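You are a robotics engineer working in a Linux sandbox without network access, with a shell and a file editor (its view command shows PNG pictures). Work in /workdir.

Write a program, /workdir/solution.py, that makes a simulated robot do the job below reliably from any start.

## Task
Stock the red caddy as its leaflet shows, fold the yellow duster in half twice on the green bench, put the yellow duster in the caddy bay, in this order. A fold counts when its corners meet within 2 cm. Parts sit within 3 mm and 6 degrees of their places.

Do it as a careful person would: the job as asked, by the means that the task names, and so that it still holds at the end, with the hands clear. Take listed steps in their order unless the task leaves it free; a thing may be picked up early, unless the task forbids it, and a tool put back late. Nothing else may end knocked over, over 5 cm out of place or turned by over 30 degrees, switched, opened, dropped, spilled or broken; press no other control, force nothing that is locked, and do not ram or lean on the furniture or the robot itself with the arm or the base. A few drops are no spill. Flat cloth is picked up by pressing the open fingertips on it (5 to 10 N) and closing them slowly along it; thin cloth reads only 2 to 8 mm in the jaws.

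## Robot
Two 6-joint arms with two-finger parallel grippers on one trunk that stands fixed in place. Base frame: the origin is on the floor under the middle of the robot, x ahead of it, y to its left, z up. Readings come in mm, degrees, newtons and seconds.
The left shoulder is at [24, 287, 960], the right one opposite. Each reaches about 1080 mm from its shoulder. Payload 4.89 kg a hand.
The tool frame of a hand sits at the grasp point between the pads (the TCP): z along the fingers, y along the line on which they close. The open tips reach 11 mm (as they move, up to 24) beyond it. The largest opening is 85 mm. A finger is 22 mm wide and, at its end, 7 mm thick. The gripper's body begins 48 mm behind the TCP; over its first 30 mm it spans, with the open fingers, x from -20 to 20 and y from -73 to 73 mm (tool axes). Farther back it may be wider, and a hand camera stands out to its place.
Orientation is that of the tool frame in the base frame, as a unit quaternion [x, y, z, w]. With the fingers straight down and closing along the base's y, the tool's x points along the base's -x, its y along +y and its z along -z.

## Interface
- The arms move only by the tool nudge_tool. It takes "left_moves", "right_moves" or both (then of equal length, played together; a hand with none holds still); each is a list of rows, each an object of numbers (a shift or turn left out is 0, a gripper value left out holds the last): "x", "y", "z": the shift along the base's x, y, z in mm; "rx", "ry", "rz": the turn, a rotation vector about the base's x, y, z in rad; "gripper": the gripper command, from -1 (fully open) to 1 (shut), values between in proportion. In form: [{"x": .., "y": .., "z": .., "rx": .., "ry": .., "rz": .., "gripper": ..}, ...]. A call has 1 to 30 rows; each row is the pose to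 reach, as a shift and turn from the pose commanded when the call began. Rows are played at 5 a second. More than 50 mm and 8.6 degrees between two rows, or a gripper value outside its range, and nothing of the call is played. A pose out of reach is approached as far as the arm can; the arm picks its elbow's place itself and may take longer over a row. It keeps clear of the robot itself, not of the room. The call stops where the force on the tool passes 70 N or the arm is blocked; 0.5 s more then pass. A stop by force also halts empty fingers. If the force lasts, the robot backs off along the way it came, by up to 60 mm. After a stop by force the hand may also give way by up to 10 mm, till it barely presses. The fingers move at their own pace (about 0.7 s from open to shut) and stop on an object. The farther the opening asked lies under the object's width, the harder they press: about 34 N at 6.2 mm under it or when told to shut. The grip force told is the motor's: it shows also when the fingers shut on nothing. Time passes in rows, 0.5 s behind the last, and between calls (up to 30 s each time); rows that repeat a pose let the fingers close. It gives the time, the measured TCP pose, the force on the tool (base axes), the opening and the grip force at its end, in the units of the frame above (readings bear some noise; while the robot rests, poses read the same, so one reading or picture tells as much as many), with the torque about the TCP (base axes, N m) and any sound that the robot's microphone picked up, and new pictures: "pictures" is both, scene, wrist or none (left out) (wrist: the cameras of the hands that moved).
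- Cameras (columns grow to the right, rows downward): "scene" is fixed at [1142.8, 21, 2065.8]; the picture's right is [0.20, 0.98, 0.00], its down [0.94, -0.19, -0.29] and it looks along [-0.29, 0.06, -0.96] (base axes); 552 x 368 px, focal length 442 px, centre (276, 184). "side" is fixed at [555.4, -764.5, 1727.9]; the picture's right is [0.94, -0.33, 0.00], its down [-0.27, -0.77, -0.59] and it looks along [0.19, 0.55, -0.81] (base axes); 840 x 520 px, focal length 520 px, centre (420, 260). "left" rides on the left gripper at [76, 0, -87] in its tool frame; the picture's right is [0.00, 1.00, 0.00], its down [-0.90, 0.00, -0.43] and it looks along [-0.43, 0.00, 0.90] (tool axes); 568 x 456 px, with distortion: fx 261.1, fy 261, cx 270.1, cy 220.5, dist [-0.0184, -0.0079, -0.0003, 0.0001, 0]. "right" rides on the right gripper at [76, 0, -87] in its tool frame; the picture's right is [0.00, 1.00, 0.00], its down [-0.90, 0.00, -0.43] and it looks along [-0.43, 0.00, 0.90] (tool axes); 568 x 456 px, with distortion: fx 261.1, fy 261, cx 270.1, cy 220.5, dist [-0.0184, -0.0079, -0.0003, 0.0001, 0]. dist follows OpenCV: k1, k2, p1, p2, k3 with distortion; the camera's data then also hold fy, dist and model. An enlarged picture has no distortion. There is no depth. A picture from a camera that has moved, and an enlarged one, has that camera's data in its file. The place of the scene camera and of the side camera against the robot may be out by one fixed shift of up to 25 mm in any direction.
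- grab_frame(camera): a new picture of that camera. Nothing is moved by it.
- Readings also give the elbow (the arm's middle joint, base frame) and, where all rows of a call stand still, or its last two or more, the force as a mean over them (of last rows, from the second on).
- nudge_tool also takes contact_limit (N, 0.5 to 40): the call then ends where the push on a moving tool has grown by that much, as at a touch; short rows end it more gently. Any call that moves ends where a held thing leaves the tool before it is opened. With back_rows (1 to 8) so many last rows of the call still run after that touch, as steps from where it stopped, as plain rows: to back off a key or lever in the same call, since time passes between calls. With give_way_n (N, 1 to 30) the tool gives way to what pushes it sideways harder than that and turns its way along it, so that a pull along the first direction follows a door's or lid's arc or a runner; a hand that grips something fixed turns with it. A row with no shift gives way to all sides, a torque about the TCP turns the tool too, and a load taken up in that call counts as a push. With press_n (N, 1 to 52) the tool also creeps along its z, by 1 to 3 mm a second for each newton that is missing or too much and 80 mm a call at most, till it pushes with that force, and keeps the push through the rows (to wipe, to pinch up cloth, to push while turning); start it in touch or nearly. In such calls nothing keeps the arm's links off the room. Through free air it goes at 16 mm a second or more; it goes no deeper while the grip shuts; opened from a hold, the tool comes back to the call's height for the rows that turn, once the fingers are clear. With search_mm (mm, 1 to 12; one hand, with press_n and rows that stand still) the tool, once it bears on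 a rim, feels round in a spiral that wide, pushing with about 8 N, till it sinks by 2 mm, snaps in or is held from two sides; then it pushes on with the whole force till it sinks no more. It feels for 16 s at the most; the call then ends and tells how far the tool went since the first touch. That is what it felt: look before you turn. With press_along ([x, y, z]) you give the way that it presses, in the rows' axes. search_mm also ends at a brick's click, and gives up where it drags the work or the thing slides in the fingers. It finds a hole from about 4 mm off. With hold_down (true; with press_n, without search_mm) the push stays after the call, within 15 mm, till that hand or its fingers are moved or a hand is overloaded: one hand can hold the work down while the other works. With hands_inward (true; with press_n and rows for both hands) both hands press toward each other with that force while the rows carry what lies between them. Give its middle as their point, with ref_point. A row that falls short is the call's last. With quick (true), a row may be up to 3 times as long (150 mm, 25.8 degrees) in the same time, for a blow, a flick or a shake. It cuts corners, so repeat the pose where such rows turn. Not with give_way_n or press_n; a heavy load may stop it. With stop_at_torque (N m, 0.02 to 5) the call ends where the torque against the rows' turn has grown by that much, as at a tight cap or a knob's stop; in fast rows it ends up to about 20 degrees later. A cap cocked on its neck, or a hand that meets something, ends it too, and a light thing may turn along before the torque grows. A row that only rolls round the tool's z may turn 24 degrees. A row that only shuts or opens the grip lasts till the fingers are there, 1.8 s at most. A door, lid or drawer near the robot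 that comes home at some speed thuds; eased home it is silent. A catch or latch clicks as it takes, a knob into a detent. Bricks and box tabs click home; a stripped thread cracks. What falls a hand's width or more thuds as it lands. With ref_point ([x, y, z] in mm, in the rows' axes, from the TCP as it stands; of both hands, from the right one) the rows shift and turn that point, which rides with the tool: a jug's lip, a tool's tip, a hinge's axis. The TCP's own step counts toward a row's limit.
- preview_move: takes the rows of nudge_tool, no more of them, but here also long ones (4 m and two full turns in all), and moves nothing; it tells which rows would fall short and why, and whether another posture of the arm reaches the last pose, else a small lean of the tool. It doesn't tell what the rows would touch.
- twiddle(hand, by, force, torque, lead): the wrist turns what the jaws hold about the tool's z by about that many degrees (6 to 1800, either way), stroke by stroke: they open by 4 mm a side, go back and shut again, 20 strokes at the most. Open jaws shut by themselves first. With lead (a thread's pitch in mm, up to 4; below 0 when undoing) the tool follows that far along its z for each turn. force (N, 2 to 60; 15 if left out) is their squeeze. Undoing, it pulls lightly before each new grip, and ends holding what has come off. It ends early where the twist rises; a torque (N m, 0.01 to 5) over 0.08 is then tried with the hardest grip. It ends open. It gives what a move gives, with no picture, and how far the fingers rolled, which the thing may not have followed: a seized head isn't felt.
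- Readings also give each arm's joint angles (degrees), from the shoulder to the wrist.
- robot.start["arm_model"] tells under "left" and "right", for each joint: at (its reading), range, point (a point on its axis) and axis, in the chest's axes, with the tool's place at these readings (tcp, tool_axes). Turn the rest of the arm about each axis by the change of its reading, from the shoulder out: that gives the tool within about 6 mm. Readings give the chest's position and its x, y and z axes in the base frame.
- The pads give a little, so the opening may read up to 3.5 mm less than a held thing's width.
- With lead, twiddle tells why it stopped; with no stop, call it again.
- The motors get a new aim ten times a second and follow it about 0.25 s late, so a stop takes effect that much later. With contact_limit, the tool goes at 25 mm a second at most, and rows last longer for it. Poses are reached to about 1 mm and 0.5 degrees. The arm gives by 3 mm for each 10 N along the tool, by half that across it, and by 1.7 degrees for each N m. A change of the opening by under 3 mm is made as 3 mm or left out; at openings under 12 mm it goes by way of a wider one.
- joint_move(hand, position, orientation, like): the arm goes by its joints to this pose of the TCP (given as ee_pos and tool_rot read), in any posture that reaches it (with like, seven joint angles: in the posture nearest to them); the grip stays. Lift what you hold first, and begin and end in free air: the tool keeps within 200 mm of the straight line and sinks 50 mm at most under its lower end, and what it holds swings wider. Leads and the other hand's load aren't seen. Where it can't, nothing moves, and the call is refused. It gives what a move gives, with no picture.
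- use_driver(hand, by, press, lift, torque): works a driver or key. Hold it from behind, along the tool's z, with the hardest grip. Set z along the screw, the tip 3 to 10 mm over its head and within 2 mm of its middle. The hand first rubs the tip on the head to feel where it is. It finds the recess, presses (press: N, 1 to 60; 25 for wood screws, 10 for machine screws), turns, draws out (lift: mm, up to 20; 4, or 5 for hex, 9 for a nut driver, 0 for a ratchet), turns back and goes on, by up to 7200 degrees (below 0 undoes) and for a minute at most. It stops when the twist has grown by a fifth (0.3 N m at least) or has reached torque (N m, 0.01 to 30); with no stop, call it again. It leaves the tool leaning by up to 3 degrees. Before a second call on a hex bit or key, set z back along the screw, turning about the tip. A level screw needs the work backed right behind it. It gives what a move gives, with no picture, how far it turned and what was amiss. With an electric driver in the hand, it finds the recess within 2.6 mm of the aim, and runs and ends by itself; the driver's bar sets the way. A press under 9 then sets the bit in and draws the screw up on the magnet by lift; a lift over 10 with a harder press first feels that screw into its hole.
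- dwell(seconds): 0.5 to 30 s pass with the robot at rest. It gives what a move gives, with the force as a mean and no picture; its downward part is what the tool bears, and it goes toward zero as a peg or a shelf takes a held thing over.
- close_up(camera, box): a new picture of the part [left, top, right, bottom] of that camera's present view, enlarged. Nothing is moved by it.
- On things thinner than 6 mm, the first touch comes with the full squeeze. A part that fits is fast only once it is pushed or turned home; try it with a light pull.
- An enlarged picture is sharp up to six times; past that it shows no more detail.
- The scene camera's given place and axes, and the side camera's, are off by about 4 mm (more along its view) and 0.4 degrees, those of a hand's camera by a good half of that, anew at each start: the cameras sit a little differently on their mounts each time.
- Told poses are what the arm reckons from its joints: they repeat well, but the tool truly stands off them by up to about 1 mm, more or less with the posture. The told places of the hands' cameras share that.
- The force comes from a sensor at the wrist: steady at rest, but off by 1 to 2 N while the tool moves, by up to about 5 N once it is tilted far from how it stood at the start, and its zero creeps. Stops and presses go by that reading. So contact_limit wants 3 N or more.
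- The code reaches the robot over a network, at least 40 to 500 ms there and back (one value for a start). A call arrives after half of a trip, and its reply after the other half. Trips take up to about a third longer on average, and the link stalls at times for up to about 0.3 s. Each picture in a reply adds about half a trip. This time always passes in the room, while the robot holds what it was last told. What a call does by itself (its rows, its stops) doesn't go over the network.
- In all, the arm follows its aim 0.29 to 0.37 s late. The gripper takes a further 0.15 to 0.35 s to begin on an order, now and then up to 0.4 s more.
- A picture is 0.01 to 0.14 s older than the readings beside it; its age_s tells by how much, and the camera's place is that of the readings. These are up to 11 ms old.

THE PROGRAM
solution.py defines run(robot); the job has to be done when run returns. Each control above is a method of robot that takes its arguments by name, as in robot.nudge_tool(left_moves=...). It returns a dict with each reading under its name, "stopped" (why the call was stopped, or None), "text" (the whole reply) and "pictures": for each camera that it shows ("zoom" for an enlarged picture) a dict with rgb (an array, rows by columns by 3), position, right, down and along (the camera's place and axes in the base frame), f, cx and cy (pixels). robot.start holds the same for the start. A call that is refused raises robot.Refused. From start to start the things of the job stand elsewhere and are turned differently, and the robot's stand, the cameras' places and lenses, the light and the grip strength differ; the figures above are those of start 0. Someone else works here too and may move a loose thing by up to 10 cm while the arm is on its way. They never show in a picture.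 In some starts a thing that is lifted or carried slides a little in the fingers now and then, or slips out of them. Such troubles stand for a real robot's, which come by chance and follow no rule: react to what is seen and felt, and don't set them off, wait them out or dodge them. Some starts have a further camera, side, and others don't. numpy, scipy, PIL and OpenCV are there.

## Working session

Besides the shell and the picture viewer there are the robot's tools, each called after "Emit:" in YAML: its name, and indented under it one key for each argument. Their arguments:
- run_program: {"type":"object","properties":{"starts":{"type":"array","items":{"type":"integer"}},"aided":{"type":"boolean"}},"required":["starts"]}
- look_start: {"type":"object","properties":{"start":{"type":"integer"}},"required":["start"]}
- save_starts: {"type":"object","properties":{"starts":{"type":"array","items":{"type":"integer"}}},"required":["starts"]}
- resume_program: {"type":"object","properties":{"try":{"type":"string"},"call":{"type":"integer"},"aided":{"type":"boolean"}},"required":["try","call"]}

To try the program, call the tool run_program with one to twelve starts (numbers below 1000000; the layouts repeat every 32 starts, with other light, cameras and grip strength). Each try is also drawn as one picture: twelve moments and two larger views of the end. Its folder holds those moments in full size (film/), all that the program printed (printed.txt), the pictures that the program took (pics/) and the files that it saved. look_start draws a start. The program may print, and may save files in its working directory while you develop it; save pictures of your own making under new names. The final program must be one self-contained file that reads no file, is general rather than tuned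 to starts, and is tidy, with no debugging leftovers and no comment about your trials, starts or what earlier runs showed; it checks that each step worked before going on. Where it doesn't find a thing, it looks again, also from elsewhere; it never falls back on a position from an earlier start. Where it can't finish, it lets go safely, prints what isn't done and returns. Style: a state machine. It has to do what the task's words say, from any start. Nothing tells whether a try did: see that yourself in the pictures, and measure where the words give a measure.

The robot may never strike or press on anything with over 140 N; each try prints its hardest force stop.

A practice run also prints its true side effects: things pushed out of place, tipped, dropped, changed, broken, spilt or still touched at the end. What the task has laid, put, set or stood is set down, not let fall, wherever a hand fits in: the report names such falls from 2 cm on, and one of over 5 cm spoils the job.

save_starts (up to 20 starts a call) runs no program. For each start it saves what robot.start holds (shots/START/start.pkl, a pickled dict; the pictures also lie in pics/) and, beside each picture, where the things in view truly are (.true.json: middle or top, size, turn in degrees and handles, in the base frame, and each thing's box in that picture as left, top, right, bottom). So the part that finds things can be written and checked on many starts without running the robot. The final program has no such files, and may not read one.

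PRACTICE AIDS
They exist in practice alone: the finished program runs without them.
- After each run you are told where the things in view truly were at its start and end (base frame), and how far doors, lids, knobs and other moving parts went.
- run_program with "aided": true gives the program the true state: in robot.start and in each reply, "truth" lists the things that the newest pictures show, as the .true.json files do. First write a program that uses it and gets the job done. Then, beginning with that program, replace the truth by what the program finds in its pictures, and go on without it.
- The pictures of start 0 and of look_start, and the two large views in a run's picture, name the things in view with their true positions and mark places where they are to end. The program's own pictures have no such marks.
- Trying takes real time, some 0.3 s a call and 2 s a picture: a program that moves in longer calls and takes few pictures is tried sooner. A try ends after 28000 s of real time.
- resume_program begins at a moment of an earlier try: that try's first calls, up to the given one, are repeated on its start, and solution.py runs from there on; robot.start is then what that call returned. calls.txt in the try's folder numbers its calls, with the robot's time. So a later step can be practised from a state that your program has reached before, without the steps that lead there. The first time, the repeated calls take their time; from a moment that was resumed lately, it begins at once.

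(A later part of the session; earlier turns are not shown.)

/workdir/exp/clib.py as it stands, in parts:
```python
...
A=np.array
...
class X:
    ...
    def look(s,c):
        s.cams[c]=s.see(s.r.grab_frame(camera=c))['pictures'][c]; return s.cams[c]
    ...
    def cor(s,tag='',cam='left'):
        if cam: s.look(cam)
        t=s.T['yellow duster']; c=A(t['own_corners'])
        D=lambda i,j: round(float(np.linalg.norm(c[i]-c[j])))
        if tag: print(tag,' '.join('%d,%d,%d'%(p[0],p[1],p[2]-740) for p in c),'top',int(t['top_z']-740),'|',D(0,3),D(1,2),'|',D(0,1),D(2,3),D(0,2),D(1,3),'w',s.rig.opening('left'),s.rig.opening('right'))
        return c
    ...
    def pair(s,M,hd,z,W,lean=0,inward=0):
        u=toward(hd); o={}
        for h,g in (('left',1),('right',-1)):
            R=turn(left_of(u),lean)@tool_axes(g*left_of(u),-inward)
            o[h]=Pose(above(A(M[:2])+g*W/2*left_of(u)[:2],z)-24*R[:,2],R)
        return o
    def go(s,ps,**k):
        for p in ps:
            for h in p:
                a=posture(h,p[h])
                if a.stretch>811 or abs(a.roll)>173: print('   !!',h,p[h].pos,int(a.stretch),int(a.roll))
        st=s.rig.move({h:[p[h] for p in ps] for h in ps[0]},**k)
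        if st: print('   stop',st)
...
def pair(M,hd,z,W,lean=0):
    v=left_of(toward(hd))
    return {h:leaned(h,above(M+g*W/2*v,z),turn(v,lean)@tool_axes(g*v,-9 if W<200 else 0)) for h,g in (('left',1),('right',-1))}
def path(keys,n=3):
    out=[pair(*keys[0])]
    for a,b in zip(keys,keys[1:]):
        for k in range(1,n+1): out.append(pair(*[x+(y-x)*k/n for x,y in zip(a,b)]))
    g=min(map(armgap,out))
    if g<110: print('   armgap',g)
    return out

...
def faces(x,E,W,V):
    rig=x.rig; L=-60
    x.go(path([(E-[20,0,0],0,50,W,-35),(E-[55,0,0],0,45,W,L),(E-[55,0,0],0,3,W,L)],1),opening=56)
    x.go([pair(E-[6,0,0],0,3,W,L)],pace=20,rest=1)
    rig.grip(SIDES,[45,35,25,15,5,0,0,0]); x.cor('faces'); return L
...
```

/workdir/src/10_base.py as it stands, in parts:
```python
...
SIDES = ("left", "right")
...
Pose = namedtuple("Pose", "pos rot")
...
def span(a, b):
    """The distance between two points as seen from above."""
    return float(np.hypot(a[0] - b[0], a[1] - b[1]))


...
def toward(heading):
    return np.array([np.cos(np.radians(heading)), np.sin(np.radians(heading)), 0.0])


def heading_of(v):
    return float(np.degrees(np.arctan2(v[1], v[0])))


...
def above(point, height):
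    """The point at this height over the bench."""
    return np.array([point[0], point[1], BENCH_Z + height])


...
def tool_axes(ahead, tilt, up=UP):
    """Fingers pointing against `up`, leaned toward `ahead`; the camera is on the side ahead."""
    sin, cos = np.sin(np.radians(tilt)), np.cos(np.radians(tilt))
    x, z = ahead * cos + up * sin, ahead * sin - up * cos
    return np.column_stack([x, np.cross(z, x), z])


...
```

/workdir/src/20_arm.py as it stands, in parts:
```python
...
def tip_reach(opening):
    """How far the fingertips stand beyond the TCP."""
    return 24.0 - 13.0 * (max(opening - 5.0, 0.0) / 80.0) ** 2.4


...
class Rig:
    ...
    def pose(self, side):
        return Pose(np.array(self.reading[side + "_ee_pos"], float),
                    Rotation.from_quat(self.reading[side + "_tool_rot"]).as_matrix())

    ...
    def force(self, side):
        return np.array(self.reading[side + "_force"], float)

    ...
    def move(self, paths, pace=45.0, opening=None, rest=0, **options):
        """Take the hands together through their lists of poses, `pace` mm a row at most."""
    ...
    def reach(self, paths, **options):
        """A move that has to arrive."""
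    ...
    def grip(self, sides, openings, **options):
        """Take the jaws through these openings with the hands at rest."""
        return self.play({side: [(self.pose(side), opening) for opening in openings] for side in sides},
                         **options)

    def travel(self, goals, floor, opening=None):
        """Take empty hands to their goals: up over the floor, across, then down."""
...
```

Emit:
resume_program:
  try: "022_start6"
  call: 40
  aided: true

```text
start 6: the program ran to its end; ended at 152 s after 22 calls; force stops 0; side effects: none; picture: runs/025_start6/film.png
truly, at the start (base frame, mm): oil dropper middle [774.0, -410.0, 791.0], turned 138.0 degrees; thread locker middle [624.0, -311.0, 775.0], turned -6.0 degrees; grease pot middle [644.0, -390.0, 767.0], turned -153.0 degrees; sealant stick middle [649.0, -188.0, 777.0], turned -80.0 degrees; leak tester middle [663.0, -128.0, 787.0], turned -118.0 degrees; graphite puffer middle [645.0, -11.0, 778.0], turned 109.0 degrees; yellow duster middle [830.0, 257.0, 742.0], its own corners [[687.0, 395.0, 741.0], [678.0, 136.0, 741.0], [970.0, 103.0, 741.0], [983.0, 398.0, 741.0]], 94% lying open; green bench top [946.0, 110.0, 740.0], turned -90.0 degrees; caddy bay top [823.0, -190.0, 744.0], turned -90.0 degrees; red caddy middle [856.0, -190.0, 753.0], turned -90.0 degrees
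truly, at the end (base frame, mm): oil dropper middle [774.0, -410.0, 791.0], turned 138.0 degrees; thread locker middle [624.0, -311.0, 775.0], turned -6.0 degrees; grease pot middle [644.0, -390.0, 767.0], turned -153.0 degrees; sealant stick middle [649.0, -188.0, 777.0], turned -80.0 degrees; leak tester middle [663.0, -128.0, 787.0], turned -118.0 degrees; graphite puffer middle [663.0, -40.0, 755.0], turned 31.0 degrees; yellow duster middle [835.0, -187.0, 756.0], its own corners [[808.0, -193.0, 745.0], [809.0, -182.0, 745.0], [799.0, -165.0, 745.0], [820.0, -209.0, 745.0]], 19% lying open; green bench top [946.0, 110.0, 740.0], turned -90.0 degrees; caddy bay top [823.0, -190.0, 744.0], turned -90.0 degrees; red caddy middle [856.0, -190.0, 753.0], turned -90.0 degrees; caddy leaflet middle [1157.0, -222.0, 873.0], turned -86.0 degrees
in 777,209,3 779,205,6 775,210,8 778,209,1 top 14 | 2 7 | 5 8 5 6 w 70.4 70.4
twisted 642,232,3 647,232,6 639,231,9 643,234,1 top 15 | 3 9 | 6 9 7 7 w 80.5 70.4
faces 642,232,3 646,232,6 636,230,9 643,234,1 top 27 | 3 11 | 5 11 9 6 w 0.0 8.5
   stop stopped in row 1 (left hand): the held thing left the tool; the commanded pose is now the measured one
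hang 642,232,3 646,232,6 636,230,9 643,233,1 top 29 | 2 11 | 5 11 9 6 w 0.0 6.8
stowed 808,-193,5 809,-182,5 799,-165,5 820,-209,5 top 45 | 20 20 | 11 49 29 29 w 70.4 70.0
```

View /workdir/runs/025_start6/film.png

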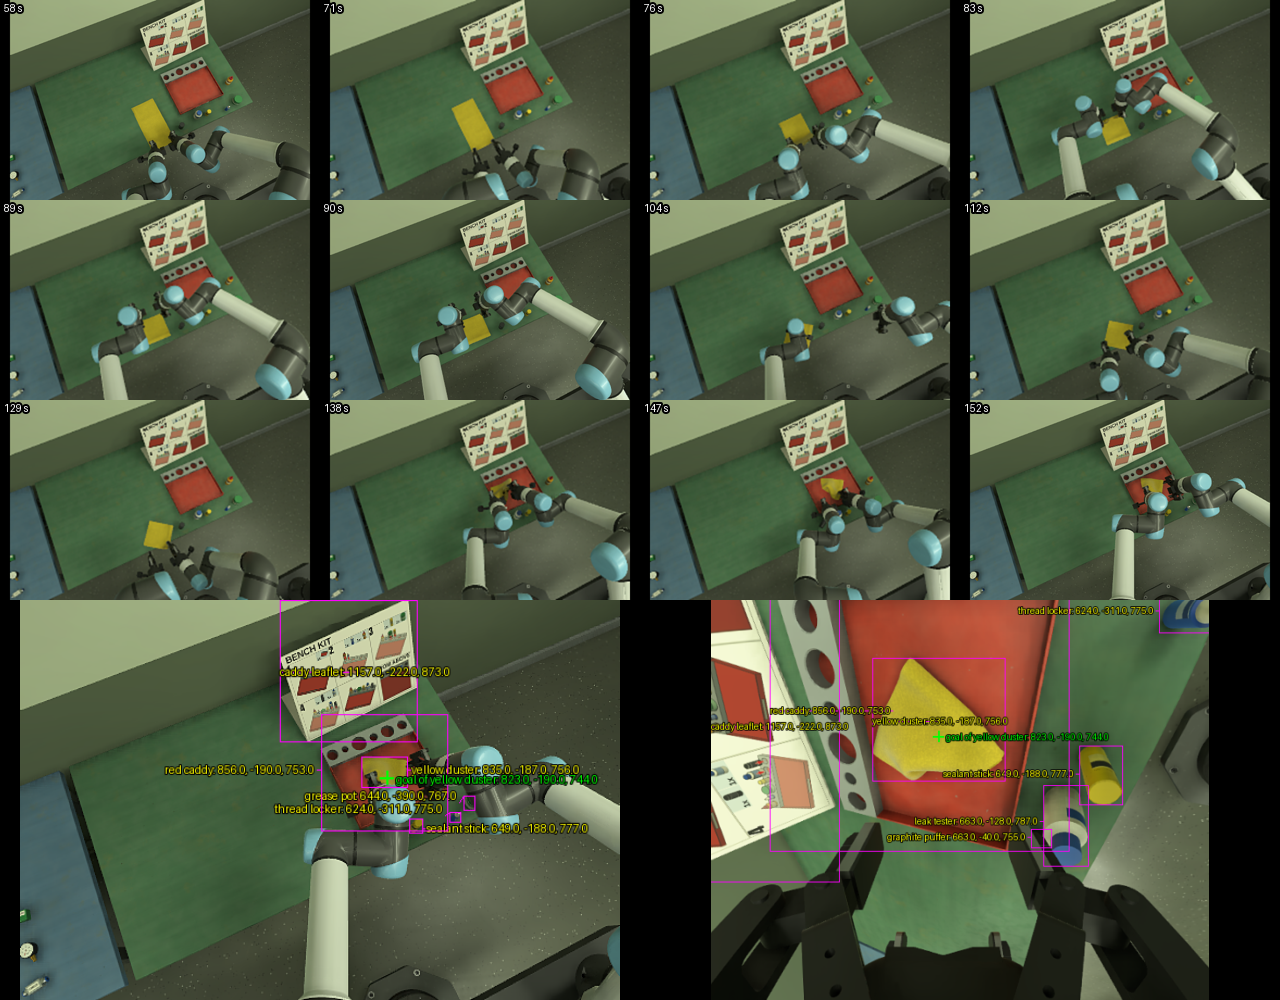

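```bash
cd /workdir; ls runs/025_start6/pics runs/025_start6/film; cat tools/show.sh tools/mont.py tools/common.py tools/idx.py tools/S.py; tail -25 runs/025_start6/calls.txt | cut -c1-200
```

```text
runs/025_start6/film:
00_58s.png
01_71s.png
02_76s.png
03_83s.png
04_89s.png
05_90s.png
06_104s.png
07_112s.png
08_129s.png
09_138s.png
10_147s.png
11_152s.png

runs/025_start6/pics:
054_right.json
054_right.png
055_scene.json
055_scene.png
064_left.json
064_left.png
071_left.json
071_left.png
073_left.json
073_left.png
081_left.json
081_left.png
082_right.json
082_right.png
#!/bin/bash
# show.sh cols scale glob...   (newest run)
rm -f /tmp/a.png; cd /workdir; d=$(ls -d runs/* | tail -1); c=$1; s=$2; shift; shift; f=""
for g in "$@"; do f="$f $(ls $d/pics/$g.png 2>/dev/null)"; done
python3 tools/mont.py /tmp/a.png $c $s $f; echo $d
import cv2, numpy as np, sys
def mont(ims,cols):
    h=max(i.shape[0] for i in ims); w=max(i.shape[1] for i in ims)
    rows=(len(ims)+cols-1)//cols
    o=np.zeros((rows*h,cols*w,3),np.uint8)
    for k,i in enumerate(ims):
        o[k//cols*h:k//cols*h+i.shape[0],k%cols*w:k%cols*w+i.shape[1]]=i
    return o
if __name__=='__main__':
    out,cols,scale=sys.argv[1],int(sys.argv[2]),float(sys.argv[3])
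    ims=[]
    for f in sys.argv[4:]:
        i=cv2.imread(f); i=cv2.resize(i,None,fx=scale,fy=scale,interpolation=cv2.INTER_AREA if scale<1 else cv2.INTER_CUBIC)
        cv2.putText(i,f.split('/')[-1][:-4],(4,14),0,0.45,(0,0,255),1); ims.append(i)
    cv2.imwrite(out,mont(ims,cols))
import pickle, cv2, numpy as np, json, sys, glob, os
from mont import mont
def load(s):
    d=pickle.load(open(f'/workdir/shots/{s}/start.pkl','rb'))
    T={}
    for f in glob.glob(f'/workdir/shots/{s}/pics/*.true.json'):
        for t in json.load(open(f))['things']: T[t['name']]=t
    return d,T
def loadpic(f):
    p=json.load(open(f[:-4]+'.json'))
    for k in ('position','right','down','along','dist'):
        if k in p: p[k]=np.array(p[k],float)
    p['rgb']=cv2.imread(f)[...,::-1].copy()
    return p
def proj(p,X):
    d=np.asarray(X,float)-p['position']
    z=d@p['along']; x=d@p['right']/z; y=d@p['down']/z
    if 'dist' in p:
        k1,k2,p1,p2,k3=p['dist']; r2=x*x+y*y; g=1+k1*r2+k2*r2*r2+k3*r2**3
        x,y=x*g+2*p1*x*y+p2*(r2+2*x*x),y*g+p1*(r2+2*y*y)+2*p2*x*y
    return np.stack([p['cx']+p['f']*x,p['cy']+p.get('fy',p['f'])*y],-1)
def rect(p,x0,x1,y0,y1,z,s=1):
    xs=np.arange(x1,x0,-1/s); ys=np.arange(y1,y0,-1/s)
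    X=np.stack(np.broadcast_arrays(xs[:,None],ys[None,:],z),-1)
    uv=(proj(p,X)-0.5).astype(np.float32)
    return cv2.remap(p['rgb'],uv[...,0],uv[...,1],cv2.INTER_CUBIC)
# idx.py run pattern crop(l,t,r,b) scale idx... : pictures number idx (of those matching pattern) for each start of run
import glob,sys,cv2,os
from mont import mont
run,pat,crop,sc=sys.argv[1:5]; l,t,r,b=map(int,crop.split(',')); ks=list(map(int,sys.argv[5:])); ims=[]
ds=sorted(glob.glob(f'/workdir/runs/{run}_*'),key=lambda d:int(d.split('start')[-1]))
for k in ks:
    for d in ds:
        f=sorted(glob.glob(f'{d}/pics/*{pat}.png'))
        f=f[min(k,len(f)-1)]; i=cv2.resize(cv2.imread(f)[t:b,l:r],None,fx=float(sc),fy=float(sc),interpolation=cv2.INTER_CUBIC)
        cv2.putText(i,d.split('start')[-1]+' '+f.split('/')[-1][:-4],(4,14),0,0.5,(0,0,255),1); ims.append(i)
if os.path.exists('/tmp/a.png'): os.remove('/tmp/a.png')
cv2.imwrite('/tmp/a.png',mont(ims,len(ds) if len(ds)>1 else min(len(ks),4)))
import glob
exec(''.join(open(f).read() for f in sorted(glob.glob('/workdir/src/[1-8]*.py'))))
38 88.8 s nudge_tool
39 89.2 s grab_frame
40 89.5 s grab_frame
41 89.9 s grab_frame
42 93.3 s nudge_tool
43 96.1 s nudge_tool
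44 97.4 s nudge_tool
45 99.4 s nudge_tool
46 104.2 s nudge_tool
47 106.1 s nudge_tool
48 106.4 s grab_frame
49 111.7 s nudge_tool
50 113.9 s nudge_tool
51 115.6 s nudge_tool
52 129.2 s nudge_tool
53 129.5 s grab_frame
54 130.9 s nudge_tool
55 131.2 s grab_frame
56 138.2 s nudge_tool
57 144.8 s nudge_tool
58 146.8 s nudge_tool
59 148.7 s nudge_tool
60 150.7 s nudge_tool
61 150.9 s grab_frame
62 151.3 s grab_frame
```

```bash
cd /workdir; python3 tools/mont.py /tmp/a.png 3 0.8 runs/025_start6/pics/0{54_right,64_left,71_left}.png runs/025_start6/film/0{6,7,8}*.png
```

```text
(no output)
```

View /tmp/a.png

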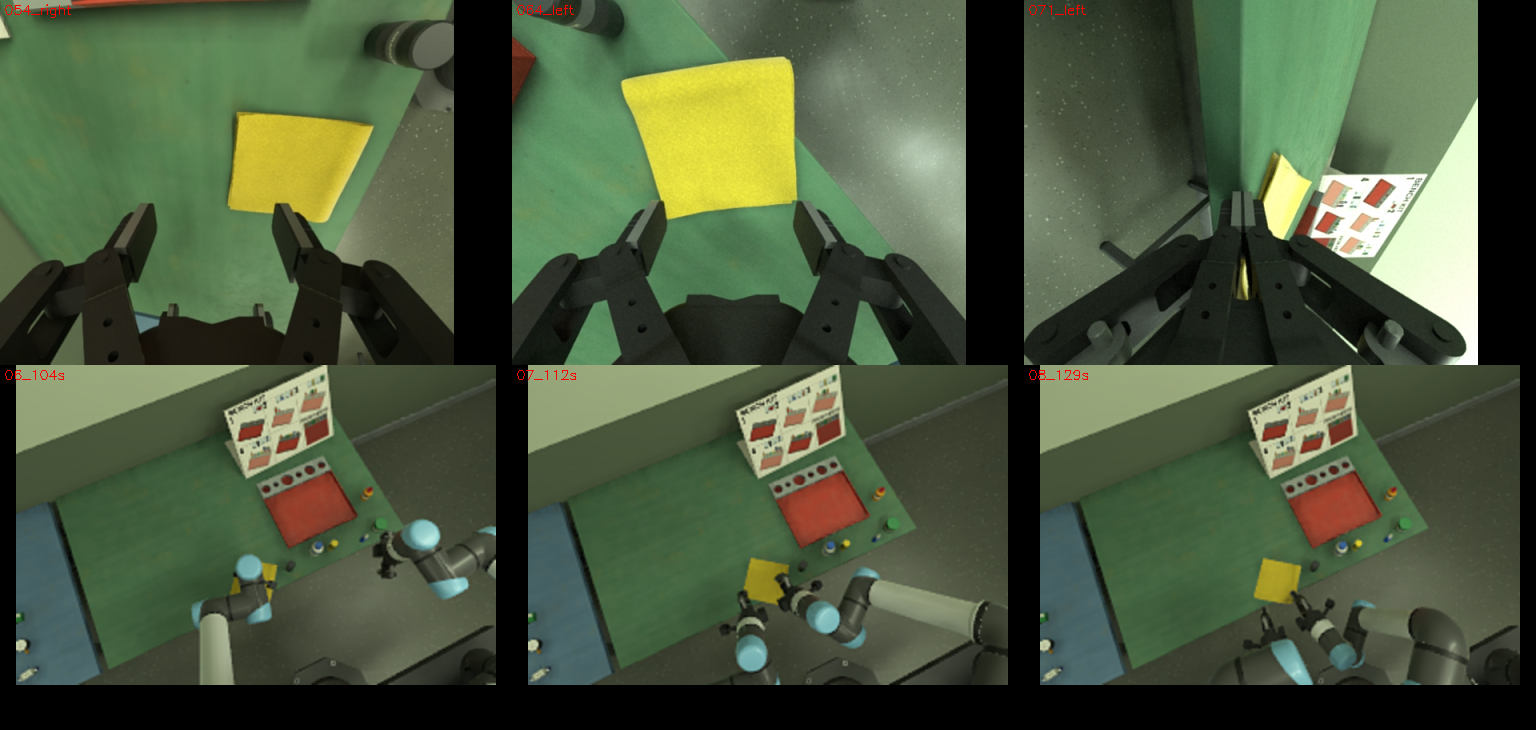

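```bash
cd /workdir; sed -i "1s/.*/MODE='closed'/" exp/c9.py; ./mk exp/clib.py exp/c9.py
```

```text
(no output)
```

Emit:
resume_program:
  try: "022_start6"
  call: 40
  aided: true

```text
start 6: the program ran to its end; ended at 137 s after 20 calls; force stops 0; side effects: none; picture: runs/026_start6/film.png
truly, at the start (base frame, mm): oil dropper middle [774.0, -410.0, 791.0], turned 138.0 degrees; thread locker middle [624.0, -311.0, 775.0], turned -6.0 degrees; grease pot middle [644.0, -390.0, 767.0], turned -153.0 degrees; sealant stick middle [649.0, -188.0, 777.0], turned -80.0 degrees; leak tester middle [663.0, -128.0, 787.0], turned -118.0 degrees; graphite puffer middle [645.0, -11.0, 778.0], turned 109.0 degrees; yellow duster middle [830.0, 257.0, 742.0], its own corners [[687.0, 395.0, 741.0], [678.0, 136.0, 741.0], [970.0, 103.0, 741.0], [983.0, 398.0, 741.0]], 94% lying open; green bench top [946.0, 110.0, 740.0], turned -90.0 degrees; caddy bay top [823.0, -190.0, 744.0], turned -90.0 degrees; red caddy middle [856.0, -190.0, 753.0], turned -90.0 degrees
truly, at the end (base frame, mm): oil dropper middle [774.0, -410.0, 791.0], turned 138.0 degrees; thread locker middle [624.0, -311.0, 775.0], turned -6.0 degrees; grease pot middle [644.0, -390.0, 767.0], turned -153.0 degrees; sealant stick middle [649.0, -188.0, 777.0], turned -80.0 degrees; leak tester middle [663.0, -128.0, 787.0], turned -118.0 degrees; graphite puffer middle [645.0, -11.0, 778.0], turned 109.0 degrees; yellow duster middle [819.0, -140.0, 751.0], its own corners [[885.0, -71.0, 746.0], [893.0, -77.0, 745.0], [891.0, -68.0, 757.0], [877.0, -72.0, 745.0]], 26% lying open; green bench top [946.0, 110.0, 740.0], turned -90.0 degrees; caddy bay top [823.0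, -190.0, 744.0], turned -90.0 degrees; red caddy middle [856.0, -190.0, 753.0], turned -90.0 degrees; caddy leaflet middle [1157.0, -222.0, 873.0], turned -86.0 degrees
in 777,209,3 779,205,6 775,210,8 778,209,1 top 14 | 2 7 | 5 8 5 6 w 70.4 70.4
slid 722,208,3 724,205,7 720,209,9 724,208,1 top 14 | 3 6 | 5 9 6 7 w 0.0 0.0
faces 719,210,3 721,206,7 715,211,9 722,209,1 top 17 | 4 8 | 6 11 7 7 w 7.6 7.2
hang 889,-73,21 908,-78,22 911,-69,32 887,-71,20 top 166 | 3 14 | 20 27 25 22 w 5.9 5.9
stowed 885,-71,6 893,-77,5 891,-68,17 877,-72,5 top 26 | 8 15 | 10 19 13 17 w 70.0 70.4
```

```bash
cd /workdir; cat > exp/c10.py <<'E'
MODE='one8'
def run(robot):
    x=X(robot); rig=x.rig; c=x.cor('in',None); V=dict(over=28,n=4); dep=22; wid=146; W=wid-32; u=toward(0)
    C=c.mean(axis=0)-[72,wid/2,0]; hang=146-dep; B=x.cad.origin+[0,45,0]
    ang=lambda c,P:(round(heading_of(c.mean(axis=0)-P)),round(span(c.mean(axis=0),P)))
    if MODE=='one8':
        n=8; w=80; at=lambda P,hd,z:Pose(above(P,z+tip_reach(w)),tool_axes(toward(hd),0))
        rig.travel({'right':Pose(A([520,-250,950.]),tool_axes(toward(-120),0))},860)
        C=C+[5,5,0]
        rig.travel({'left':at(C,135,80)},820,opening=w); rig.reach({'left':[at(C,135,16)]})
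        rig.grip(['left'],[w]*7,press_n=n); z=rig.pose('left').pos[2]-740-tip_reach(w); print(z,rig.force('left'),rig.reading['left_wrist_torque'],ang(x.cor(''),C))
        for h in (165,195,225):
            rig.move({'left':[at(C,h,z)]},pace=8,rest=1,press_n=n); z=rig.pose('left').pos[2]-740-tip_reach(w); print(z,rig.force('left'),rig.reading['left_wrist_torque'],ang(x.cor(''),C))
        G=A([x.edge-28+78,C[1],0])
        rig.move({'left':[at(G,225,z)]},pace=8,rest=1,press_n=n)
        rig.move({'left':[at(G,225,100)]},pace=20); c=x.cor('twisted','left'); print(ang(c,G))
    else:
        n=4; w=108; L=-10; C=C+[5,5,0]; tipz=lambda:np.mean([(rig.pose(s).pos+24*rig.pose(s).rot[:,2])[2] for s in SIDES])-740
        x.go(path([(C,-20,100,w,L),(C,-45,70,w,L)]),opening=0); x.go([pair(C,-45,16,w,L)])
        rig.grip(SIDES,[0]*7,press_n=n,press_along=[0,0,-1]); z=tipz(); print(z,ang(x.cor(''),C))
        for h in (-15,15,45):
            x.go(path([(C,h-30,z,w,L),(C,h,z,w,L)])[1:],pace=7,rest=1,press_n=n,press_along=[0,0,-1]); z=tipz(); print(z,rig.force('left'),rig.force('right'),ang(x.cor(''),C))
        G=A([x.edge-28+78,C[1],0])
        x.go([pair(G,45,z,w,L)],pace=7,rest=1,press_n=n,press_along=[0,0,-1]); x.go([pair(G,45,70,w,L)],pace=20); c=x.cor('twisted','left'); print(ang(c,G))
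    E=A([x.edge,c[:,1].mean()-wid/2,0]); rig.travel(pair(E,0,100,W,-30),840)
    L=faces(x,E,W,V); l=-40
    x.go(path([(E-u*6,0,3,W,L),(E-u*6,0,60,W,-45),(E+u*30,0,hang+130,W,l),(B+u*10,0,hang+130,W,l),(B+u*65,0,hang+20,W,l)]),pace=20,rest=3); x.cor('hang')
    x.go(path([(B+u*65,0,hang+20,W,l),(B+u*40,0,hang-15,W,l),(B-u*20,0,55,W,l),(B-u*45,0,24,W,l)]),pace=12)
    x.rig.grip(SIDES,[12,20,20])
    x.go([pair(B-u*72,0,44,W,l)],pace=8); x.go([pair(B-u*72,0,170,W,-20)],opening=70); x.cor('stowed'); x.look('right')
E
./mk exp/clib.py exp/c10.py
```

```text
(no output)
```

Emit:
resume_program:
  try: "022_start6"
  call: 40
  aided: true

```text
start 6: the program ran to its end; ended at 154 s after 29 calls; force stops 0; side effects: none; picture: runs/027_start6/film.png
truly, at the start (base frame, mm): oil dropper middle [774.0, -410.0, 791.0], turned 138.0 degrees; thread locker middle [624.0, -311.0, 775.0], turned -6.0 degrees; grease pot middle [644.0, -390.0, 767.0], turned -153.0 degrees; sealant stick middle [649.0, -188.0, 777.0], turned -80.0 degrees; leak tester middle [663.0, -128.0, 787.0], turned -118.0 degrees; graphite puffer middle [645.0, -11.0, 778.0], turned 109.0 degrees; yellow duster middle [830.0, 257.0, 742.0], its own corners [[687.0, 395.0, 741.0], [678.0, 136.0, 741.0], [970.0, 103.0, 741.0], [983.0, 398.0, 741.0]], 94% lying open; green bench top [946.0, 110.0, 740.0], turned -90.0 degrees; caddy bay top [823.0, -190.0, 744.0], turned -90.0 degrees; red caddy middle [856.0, -190.0, 753.0], turned -90.0 degrees
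truly, at the end (base frame, mm): oil dropper middle [774.0, -410.0, 791.0], turned 138.0 degrees; thread locker middle [624.0, -311.0, 775.0], turned -6.0 degrees; grease pot middle [644.0, -390.0, 767.0], turned -153.0 degrees; sealant stick middle [649.0, -188.0, 777.0], turned -80.0 degrees; leak tester middle [663.0, -128.0, 787.0], turned -118.0 degrees; graphite puffer middle [645.0, -11.0, 778.0], turned 109.0 degrees; yellow duster middle [828.0, -145.0, 748.0], its own corners [[761.0, -72.0, 747.0], [764.0, -69.0, 751.0], [760.0, -74.0, 752.0], [760.0, -70.0, 745.0]], 26% lying open; green bench top [946.0, 110.0, 740.0], turned -90.0 degrees; caddy bay top [823.0, -190.0, 744.0], turned -90.0 degrees; red caddy middle [856.0, -190.0, 753.0], turned -90.0 degrees; caddy leaflet middle [1157.0, -222.0, 873.0], turned -86.0 degrees
in 777,209,3 779,205,6 775,210,8 778,209,1 top 14 | 2 7 | 5 8 5 6 w 70.4 70.4
3.2345947604295677 [-1.9 -0.2  7.8] [0.17, -0.01, 0.02] (45, 95)
2.8345947604295905 [-0.2  0.2  8.5] [0.0, -0.06, -0.11] (74, 95)
2.9345947604294995 [ 0.8 -0.1  8.9] [0.05, 0.09, -0.13] (104, 94)
3.0345947604295223 [ 0.7 -0.7  6.9] [0.14, 0.08, -0.09] (133, 94)
twisted 589,205,2 593,208,6 588,204,8 589,208,1 top 14 | 3 7 | 6 8 6 6 w 80.5 70.4
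(135, 94)
faces 588,206,4 590,208,5 584,203,8 589,209,3 top 15 | 3 8 | 3 9 6 2 w 7.6 6.8
hang 883,-73,152 886,-71,151 882,-76,157 884,-71,151 top 157 | 2 9 | 4 8 6 2 w 4.0 4.3
stowed 761,-72,7 764,-69,11 760,-74,12 760,-70,5 top 35 | 3 6 | 6 8 5 7 w 70.4 70.0
```

```bash
cd /workdir; sed -i "1s/.*/MODE='two'/" exp/c10.py; ./mk exp/clib.py exp/c10.py
```

```text
(no output)
```

Emit:
resume_program:
  try: "022_start6"
  call: 40
  aided: true

```text
start 6: the program ran to its end; ended at 148 s after 28 calls; force stops 0; side effects: none; picture: runs/028_start6/film.png
truly, at the start (base frame, mm): oil dropper middle [774.0, -410.0, 791.0], turned 138.0 degrees; thread locker middle [624.0, -311.0, 775.0], turned -6.0 degrees; grease pot middle [644.0, -390.0, 767.0], turned -153.0 degrees; sealant stick middle [649.0, -188.0, 777.0], turned -80.0 degrees; leak tester middle [663.0, -128.0, 787.0], turned -118.0 degrees; graphite puffer middle [645.0, -11.0, 778.0], turned 109.0 degrees; yellow duster middle [830.0, 257.0, 742.0], its own corners [[687.0, 395.0, 741.0], [678.0, 136.0, 741.0], [970.0, 103.0, 741.0], [983.0, 398.0, 741.0]], 94% lying open; green bench top [946.0, 110.0, 740.0], turned -90.0 degrees; caddy bay top [823.0, -190.0, 744.0], turned -90.0 degrees; red caddy middle [856.0, -190.0, 753.0], turned -90.0 degrees
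truly, at the end (base frame, mm): oil dropper middle [774.0, -410.0, 791.0], turned 138.0 degrees; thread locker middle [624.0, -311.0, 775.0], turned -6.0 degrees; grease pot middle [644.0, -390.0, 767.0], turned -153.0 degrees; sealant stick middle [649.0, -188.0, 777.0], turned -80.0 degrees; leak tester middle [663.0, -128.0, 787.0], turned -118.0 degrees; graphite puffer middle [645.0, -11.0, 778.0], turned 109.0 degrees; yellow duster middle [827.0, -145.0, 748.0], its own corners [[759.0, -72.0, 747.0], [762.0, -69.0, 750.0], [758.0, -75.0, 752.0], [757.0, -71.0, 745.0]], 26% lying open; green bench top [946.0, 110.0, 740.0], turned -90.0 degrees; caddy bay top [823.0, -190.0, 744.0], turned -90.0 degrees; red caddy middle [856.0, -190.0, 753.0], turned -90.0 degrees; caddy leaflet middle [1157.0, -222.0, 873.0], turned -86.0 degrees
in 777,209,3 779,205,6 775,210,8 778,209,1 top 14 | 2 7 | 5 8 5 6 w 70.4 70.4
7.016881586215163 (45, 95)
5.345324642530159 [ 2.9 -0.5  3.6] [-2.3  0.3  3.8] (75, 96)
5.403866978452925 [1.9 0.4 4.2] [-2.1 -0.2  3.3] (104, 96)
5.450196051468993 [ 1.7 -0.1  3.8] [-1.8 -0.6  3.7] (135, 96)
twisted 588,208,2 592,210,7 587,205,9 588,210,1 top 13 | 2 7 | 7 9 8 7 w 0.0 0.0
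(135, 96)
faces 586,208,6 588,210,6 583,205,9 587,210,5 top 15 | 2 8 | 3 8 5 1 w 6.8 7.6
hang 883,-73,154 885,-71,152 882,-76,157 883,-72,152 top 158 | 2 8 | 3 6 4 2 w 4.0 5.9
stowed 759,-72,7 762,-69,10 758,-75,12 757,-71,5 top 32 | 3 7 | 5 8 6 7 w 70.0 70.4
```

```bash
cd /workdir; python3 tools/mont.py /tmp/a.png 3 0.9 $(ls runs/027_start6/pics/*.png | tail -4) runs/027_start6/film/{09,10}*.png
```

```text
(no output)
```

View /tmp/a.png

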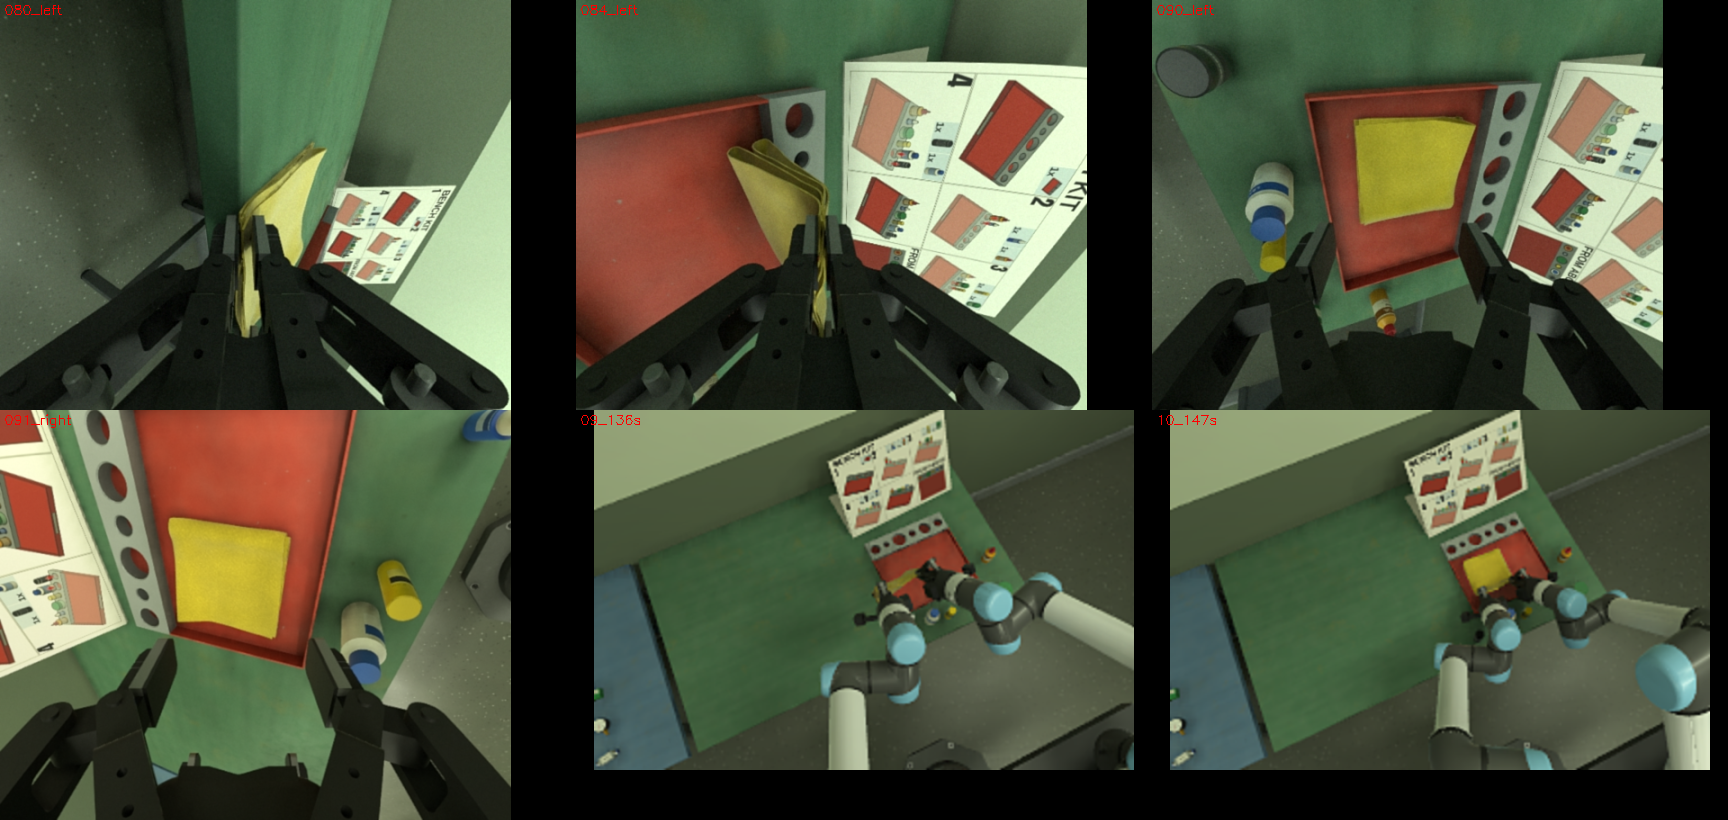

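```bash
cd /workdir; cat exp/a1.py; ls runs/012_start7/pics/*.png | wc -l; ls runs/012_start7/pics/*.png | head -16;  python3 tools/mont.py /tmp/a.png 4 0.75 $(ls runs/012_start7/pics/*.png | head -12)
```

```text
np.set_printoptions(precision=1, suppress=True, linewidth=200)
def project(p,X):
    d=np.asarray(X,float)-p['position']
    z=d@p['along']; x=d@p['right']/z; y=d@p['down']/z
    return np.stack([p['cx']+p['f']*x,p['cy']+p['f']*y],-1)
import json
def run(robot):
    rig=Rig(robot); T={}; log=[]
    def see(r,tag):
        for t in r.get('truth') or []: T[t['name']]=t
        log.append(dict(tag=tag,truth=r.get('truth'),pose={s:[rig.pose(s).pos.tolist(),rig.pose(s).rot.tolist(),rig.opening(s)] for s in SIDES}))
        json.dump(log,open('log.json','w'))
        return r
    def look(side,tag): return see(robot.grab_frame(camera=side),tag)['pictures'][side]
    see(robot.start,'start')
    cad=Caddy(*T['caddy bay']['top'][:2],0); edge=T['green bench']['top'][0]-340
    rig.travel({'left':Pose(np.array([520,480,1050.]),tool_axes(toward(180),0))},900)
    rot=tool_axes(toward(35),25.5)
    rig.travel({'right':Pose(cad.to_base([-60,0,440])-rot@CAMERA_ON_TOOL,rot)},900,opening=85); look('right','survey')
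    for b in BOTTLES:
        st={k:Stand(np.array(T[k.name]['centre'])-UP*bottle_height(k)/2,UP) for k in BOTTLES}
        room=Room(cad,{k:v for k,v in st.items() if k!=b},edge)
        p=plan_move(room,b,st[b],cad.seat(b)); s=p.side; w=2*bottle_radius(b)
        rig.travel({s:shifted(p.pick,UP*(bottle_height(b)+40-p.grasp.height))},860,opening=w+PICK_SLACK); look(s,'hover '+b.name)
        now=np.array(T[b.name]['centre'])-UP*bottle_height(b)/2
        if span(now,st[b].foot)>2:
            print('MOVED',b.name,now,st[b].foot); st[b]=Stand(now,UP)
            p=plan_move(room,b,st[b],cad.seat(b)); s=p.side
            rig.travel({s:shifted(p.pick,UP*(bottle_height(b)+40-p.grasp.height))},860,opening=w+PICK_SLACK)
        rig.reach({s:[p.pick]},pace=20); e0=rig.pose(s).pos-p.pick.pos; rig.settle(s,p.pick); e1=rig.pose(s).pos-p.pick.pos
        rig.grip([s],[w+8,w+2,w-3,0,0,0]); look(s,'grasp '+b.name)
        print(b.name,s,p.grasp,'err',e0,e1,'w',rig.opening(s),rig.reading[s+'_grip_force'],rig.force(s),T[b.name]['centre'],st[b].foot)
        held=Stand((st[b].foot-p.pick.pos)@p.pick.rot,UP@p.pick.rot)
        route=carry_route(room,s,b,held,p.pick,p.place)
        stop=rig.move({s:route},pace=30)
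        rig.settle(s,route[-1]); look(s,'over '+b.name)
        print('  over',stop,'w',rig.opening(s),rig.force(s),T[b.name]['centre'],T[b.name]['tilt'],cad.seat(b),rig.pose(s).pos-route[-1].pos, np.degrees(rotation_between(rig.pose(s).rot,route[-1].rot)))
        if rig.opening(s)<5: print('LOST'); look('scene','lost'); return
        stop=rig.move({s:[shifted(p.place,-3*UP)]},pace=4,contact_limit=6); look(s,'in '+b.name)
        print('  down',stop and stop[:40],rig.pose(s).pos-p.place.pos,rig.force(s),T[b.name]['centre'],T[b.name]['tilt'])
        rig.grip([s],[w+RELEASE_SLACK]*3)
        rig.reach({s:[shifted(p.place,UP*(bottle_height(b)+40-p.grasp.height))]},pace=25); look(s,'after '+b.name)
        print('  end',T[b.name]['centre'],T[b.name]['tilt'],rig.reading['clock'])
    rig.travel({'right':Pose(np.array([520,-250,1000.]),tool_axes(toward(120),0))},900); look('scene','end')
36
runs/012_start7/pics/000_left.png
runs/012_start7/pics/000_right.png
runs/012_start7/pics/000_scene.png
runs/012_start7/pics/000_side.png
runs/012_start7/pics/004_right.png
runs/012_start7/pics/006_right.png
runs/012_start7/pics/014_right.png
runs/012_start7/pics/019_right.png
runs/012_start7/pics/022_right.png
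runs/012_start7/pics/025_right.png
runs/012_start7/pics/028_right.png
runs/012_start7/pics/033_right.png
runs/012_start7/pics/039_right.png
runs/012_start7/pics/042_right.png
runs/012_start7/pics/045_right.png
runs/012_start7/pics/048_right.png
```

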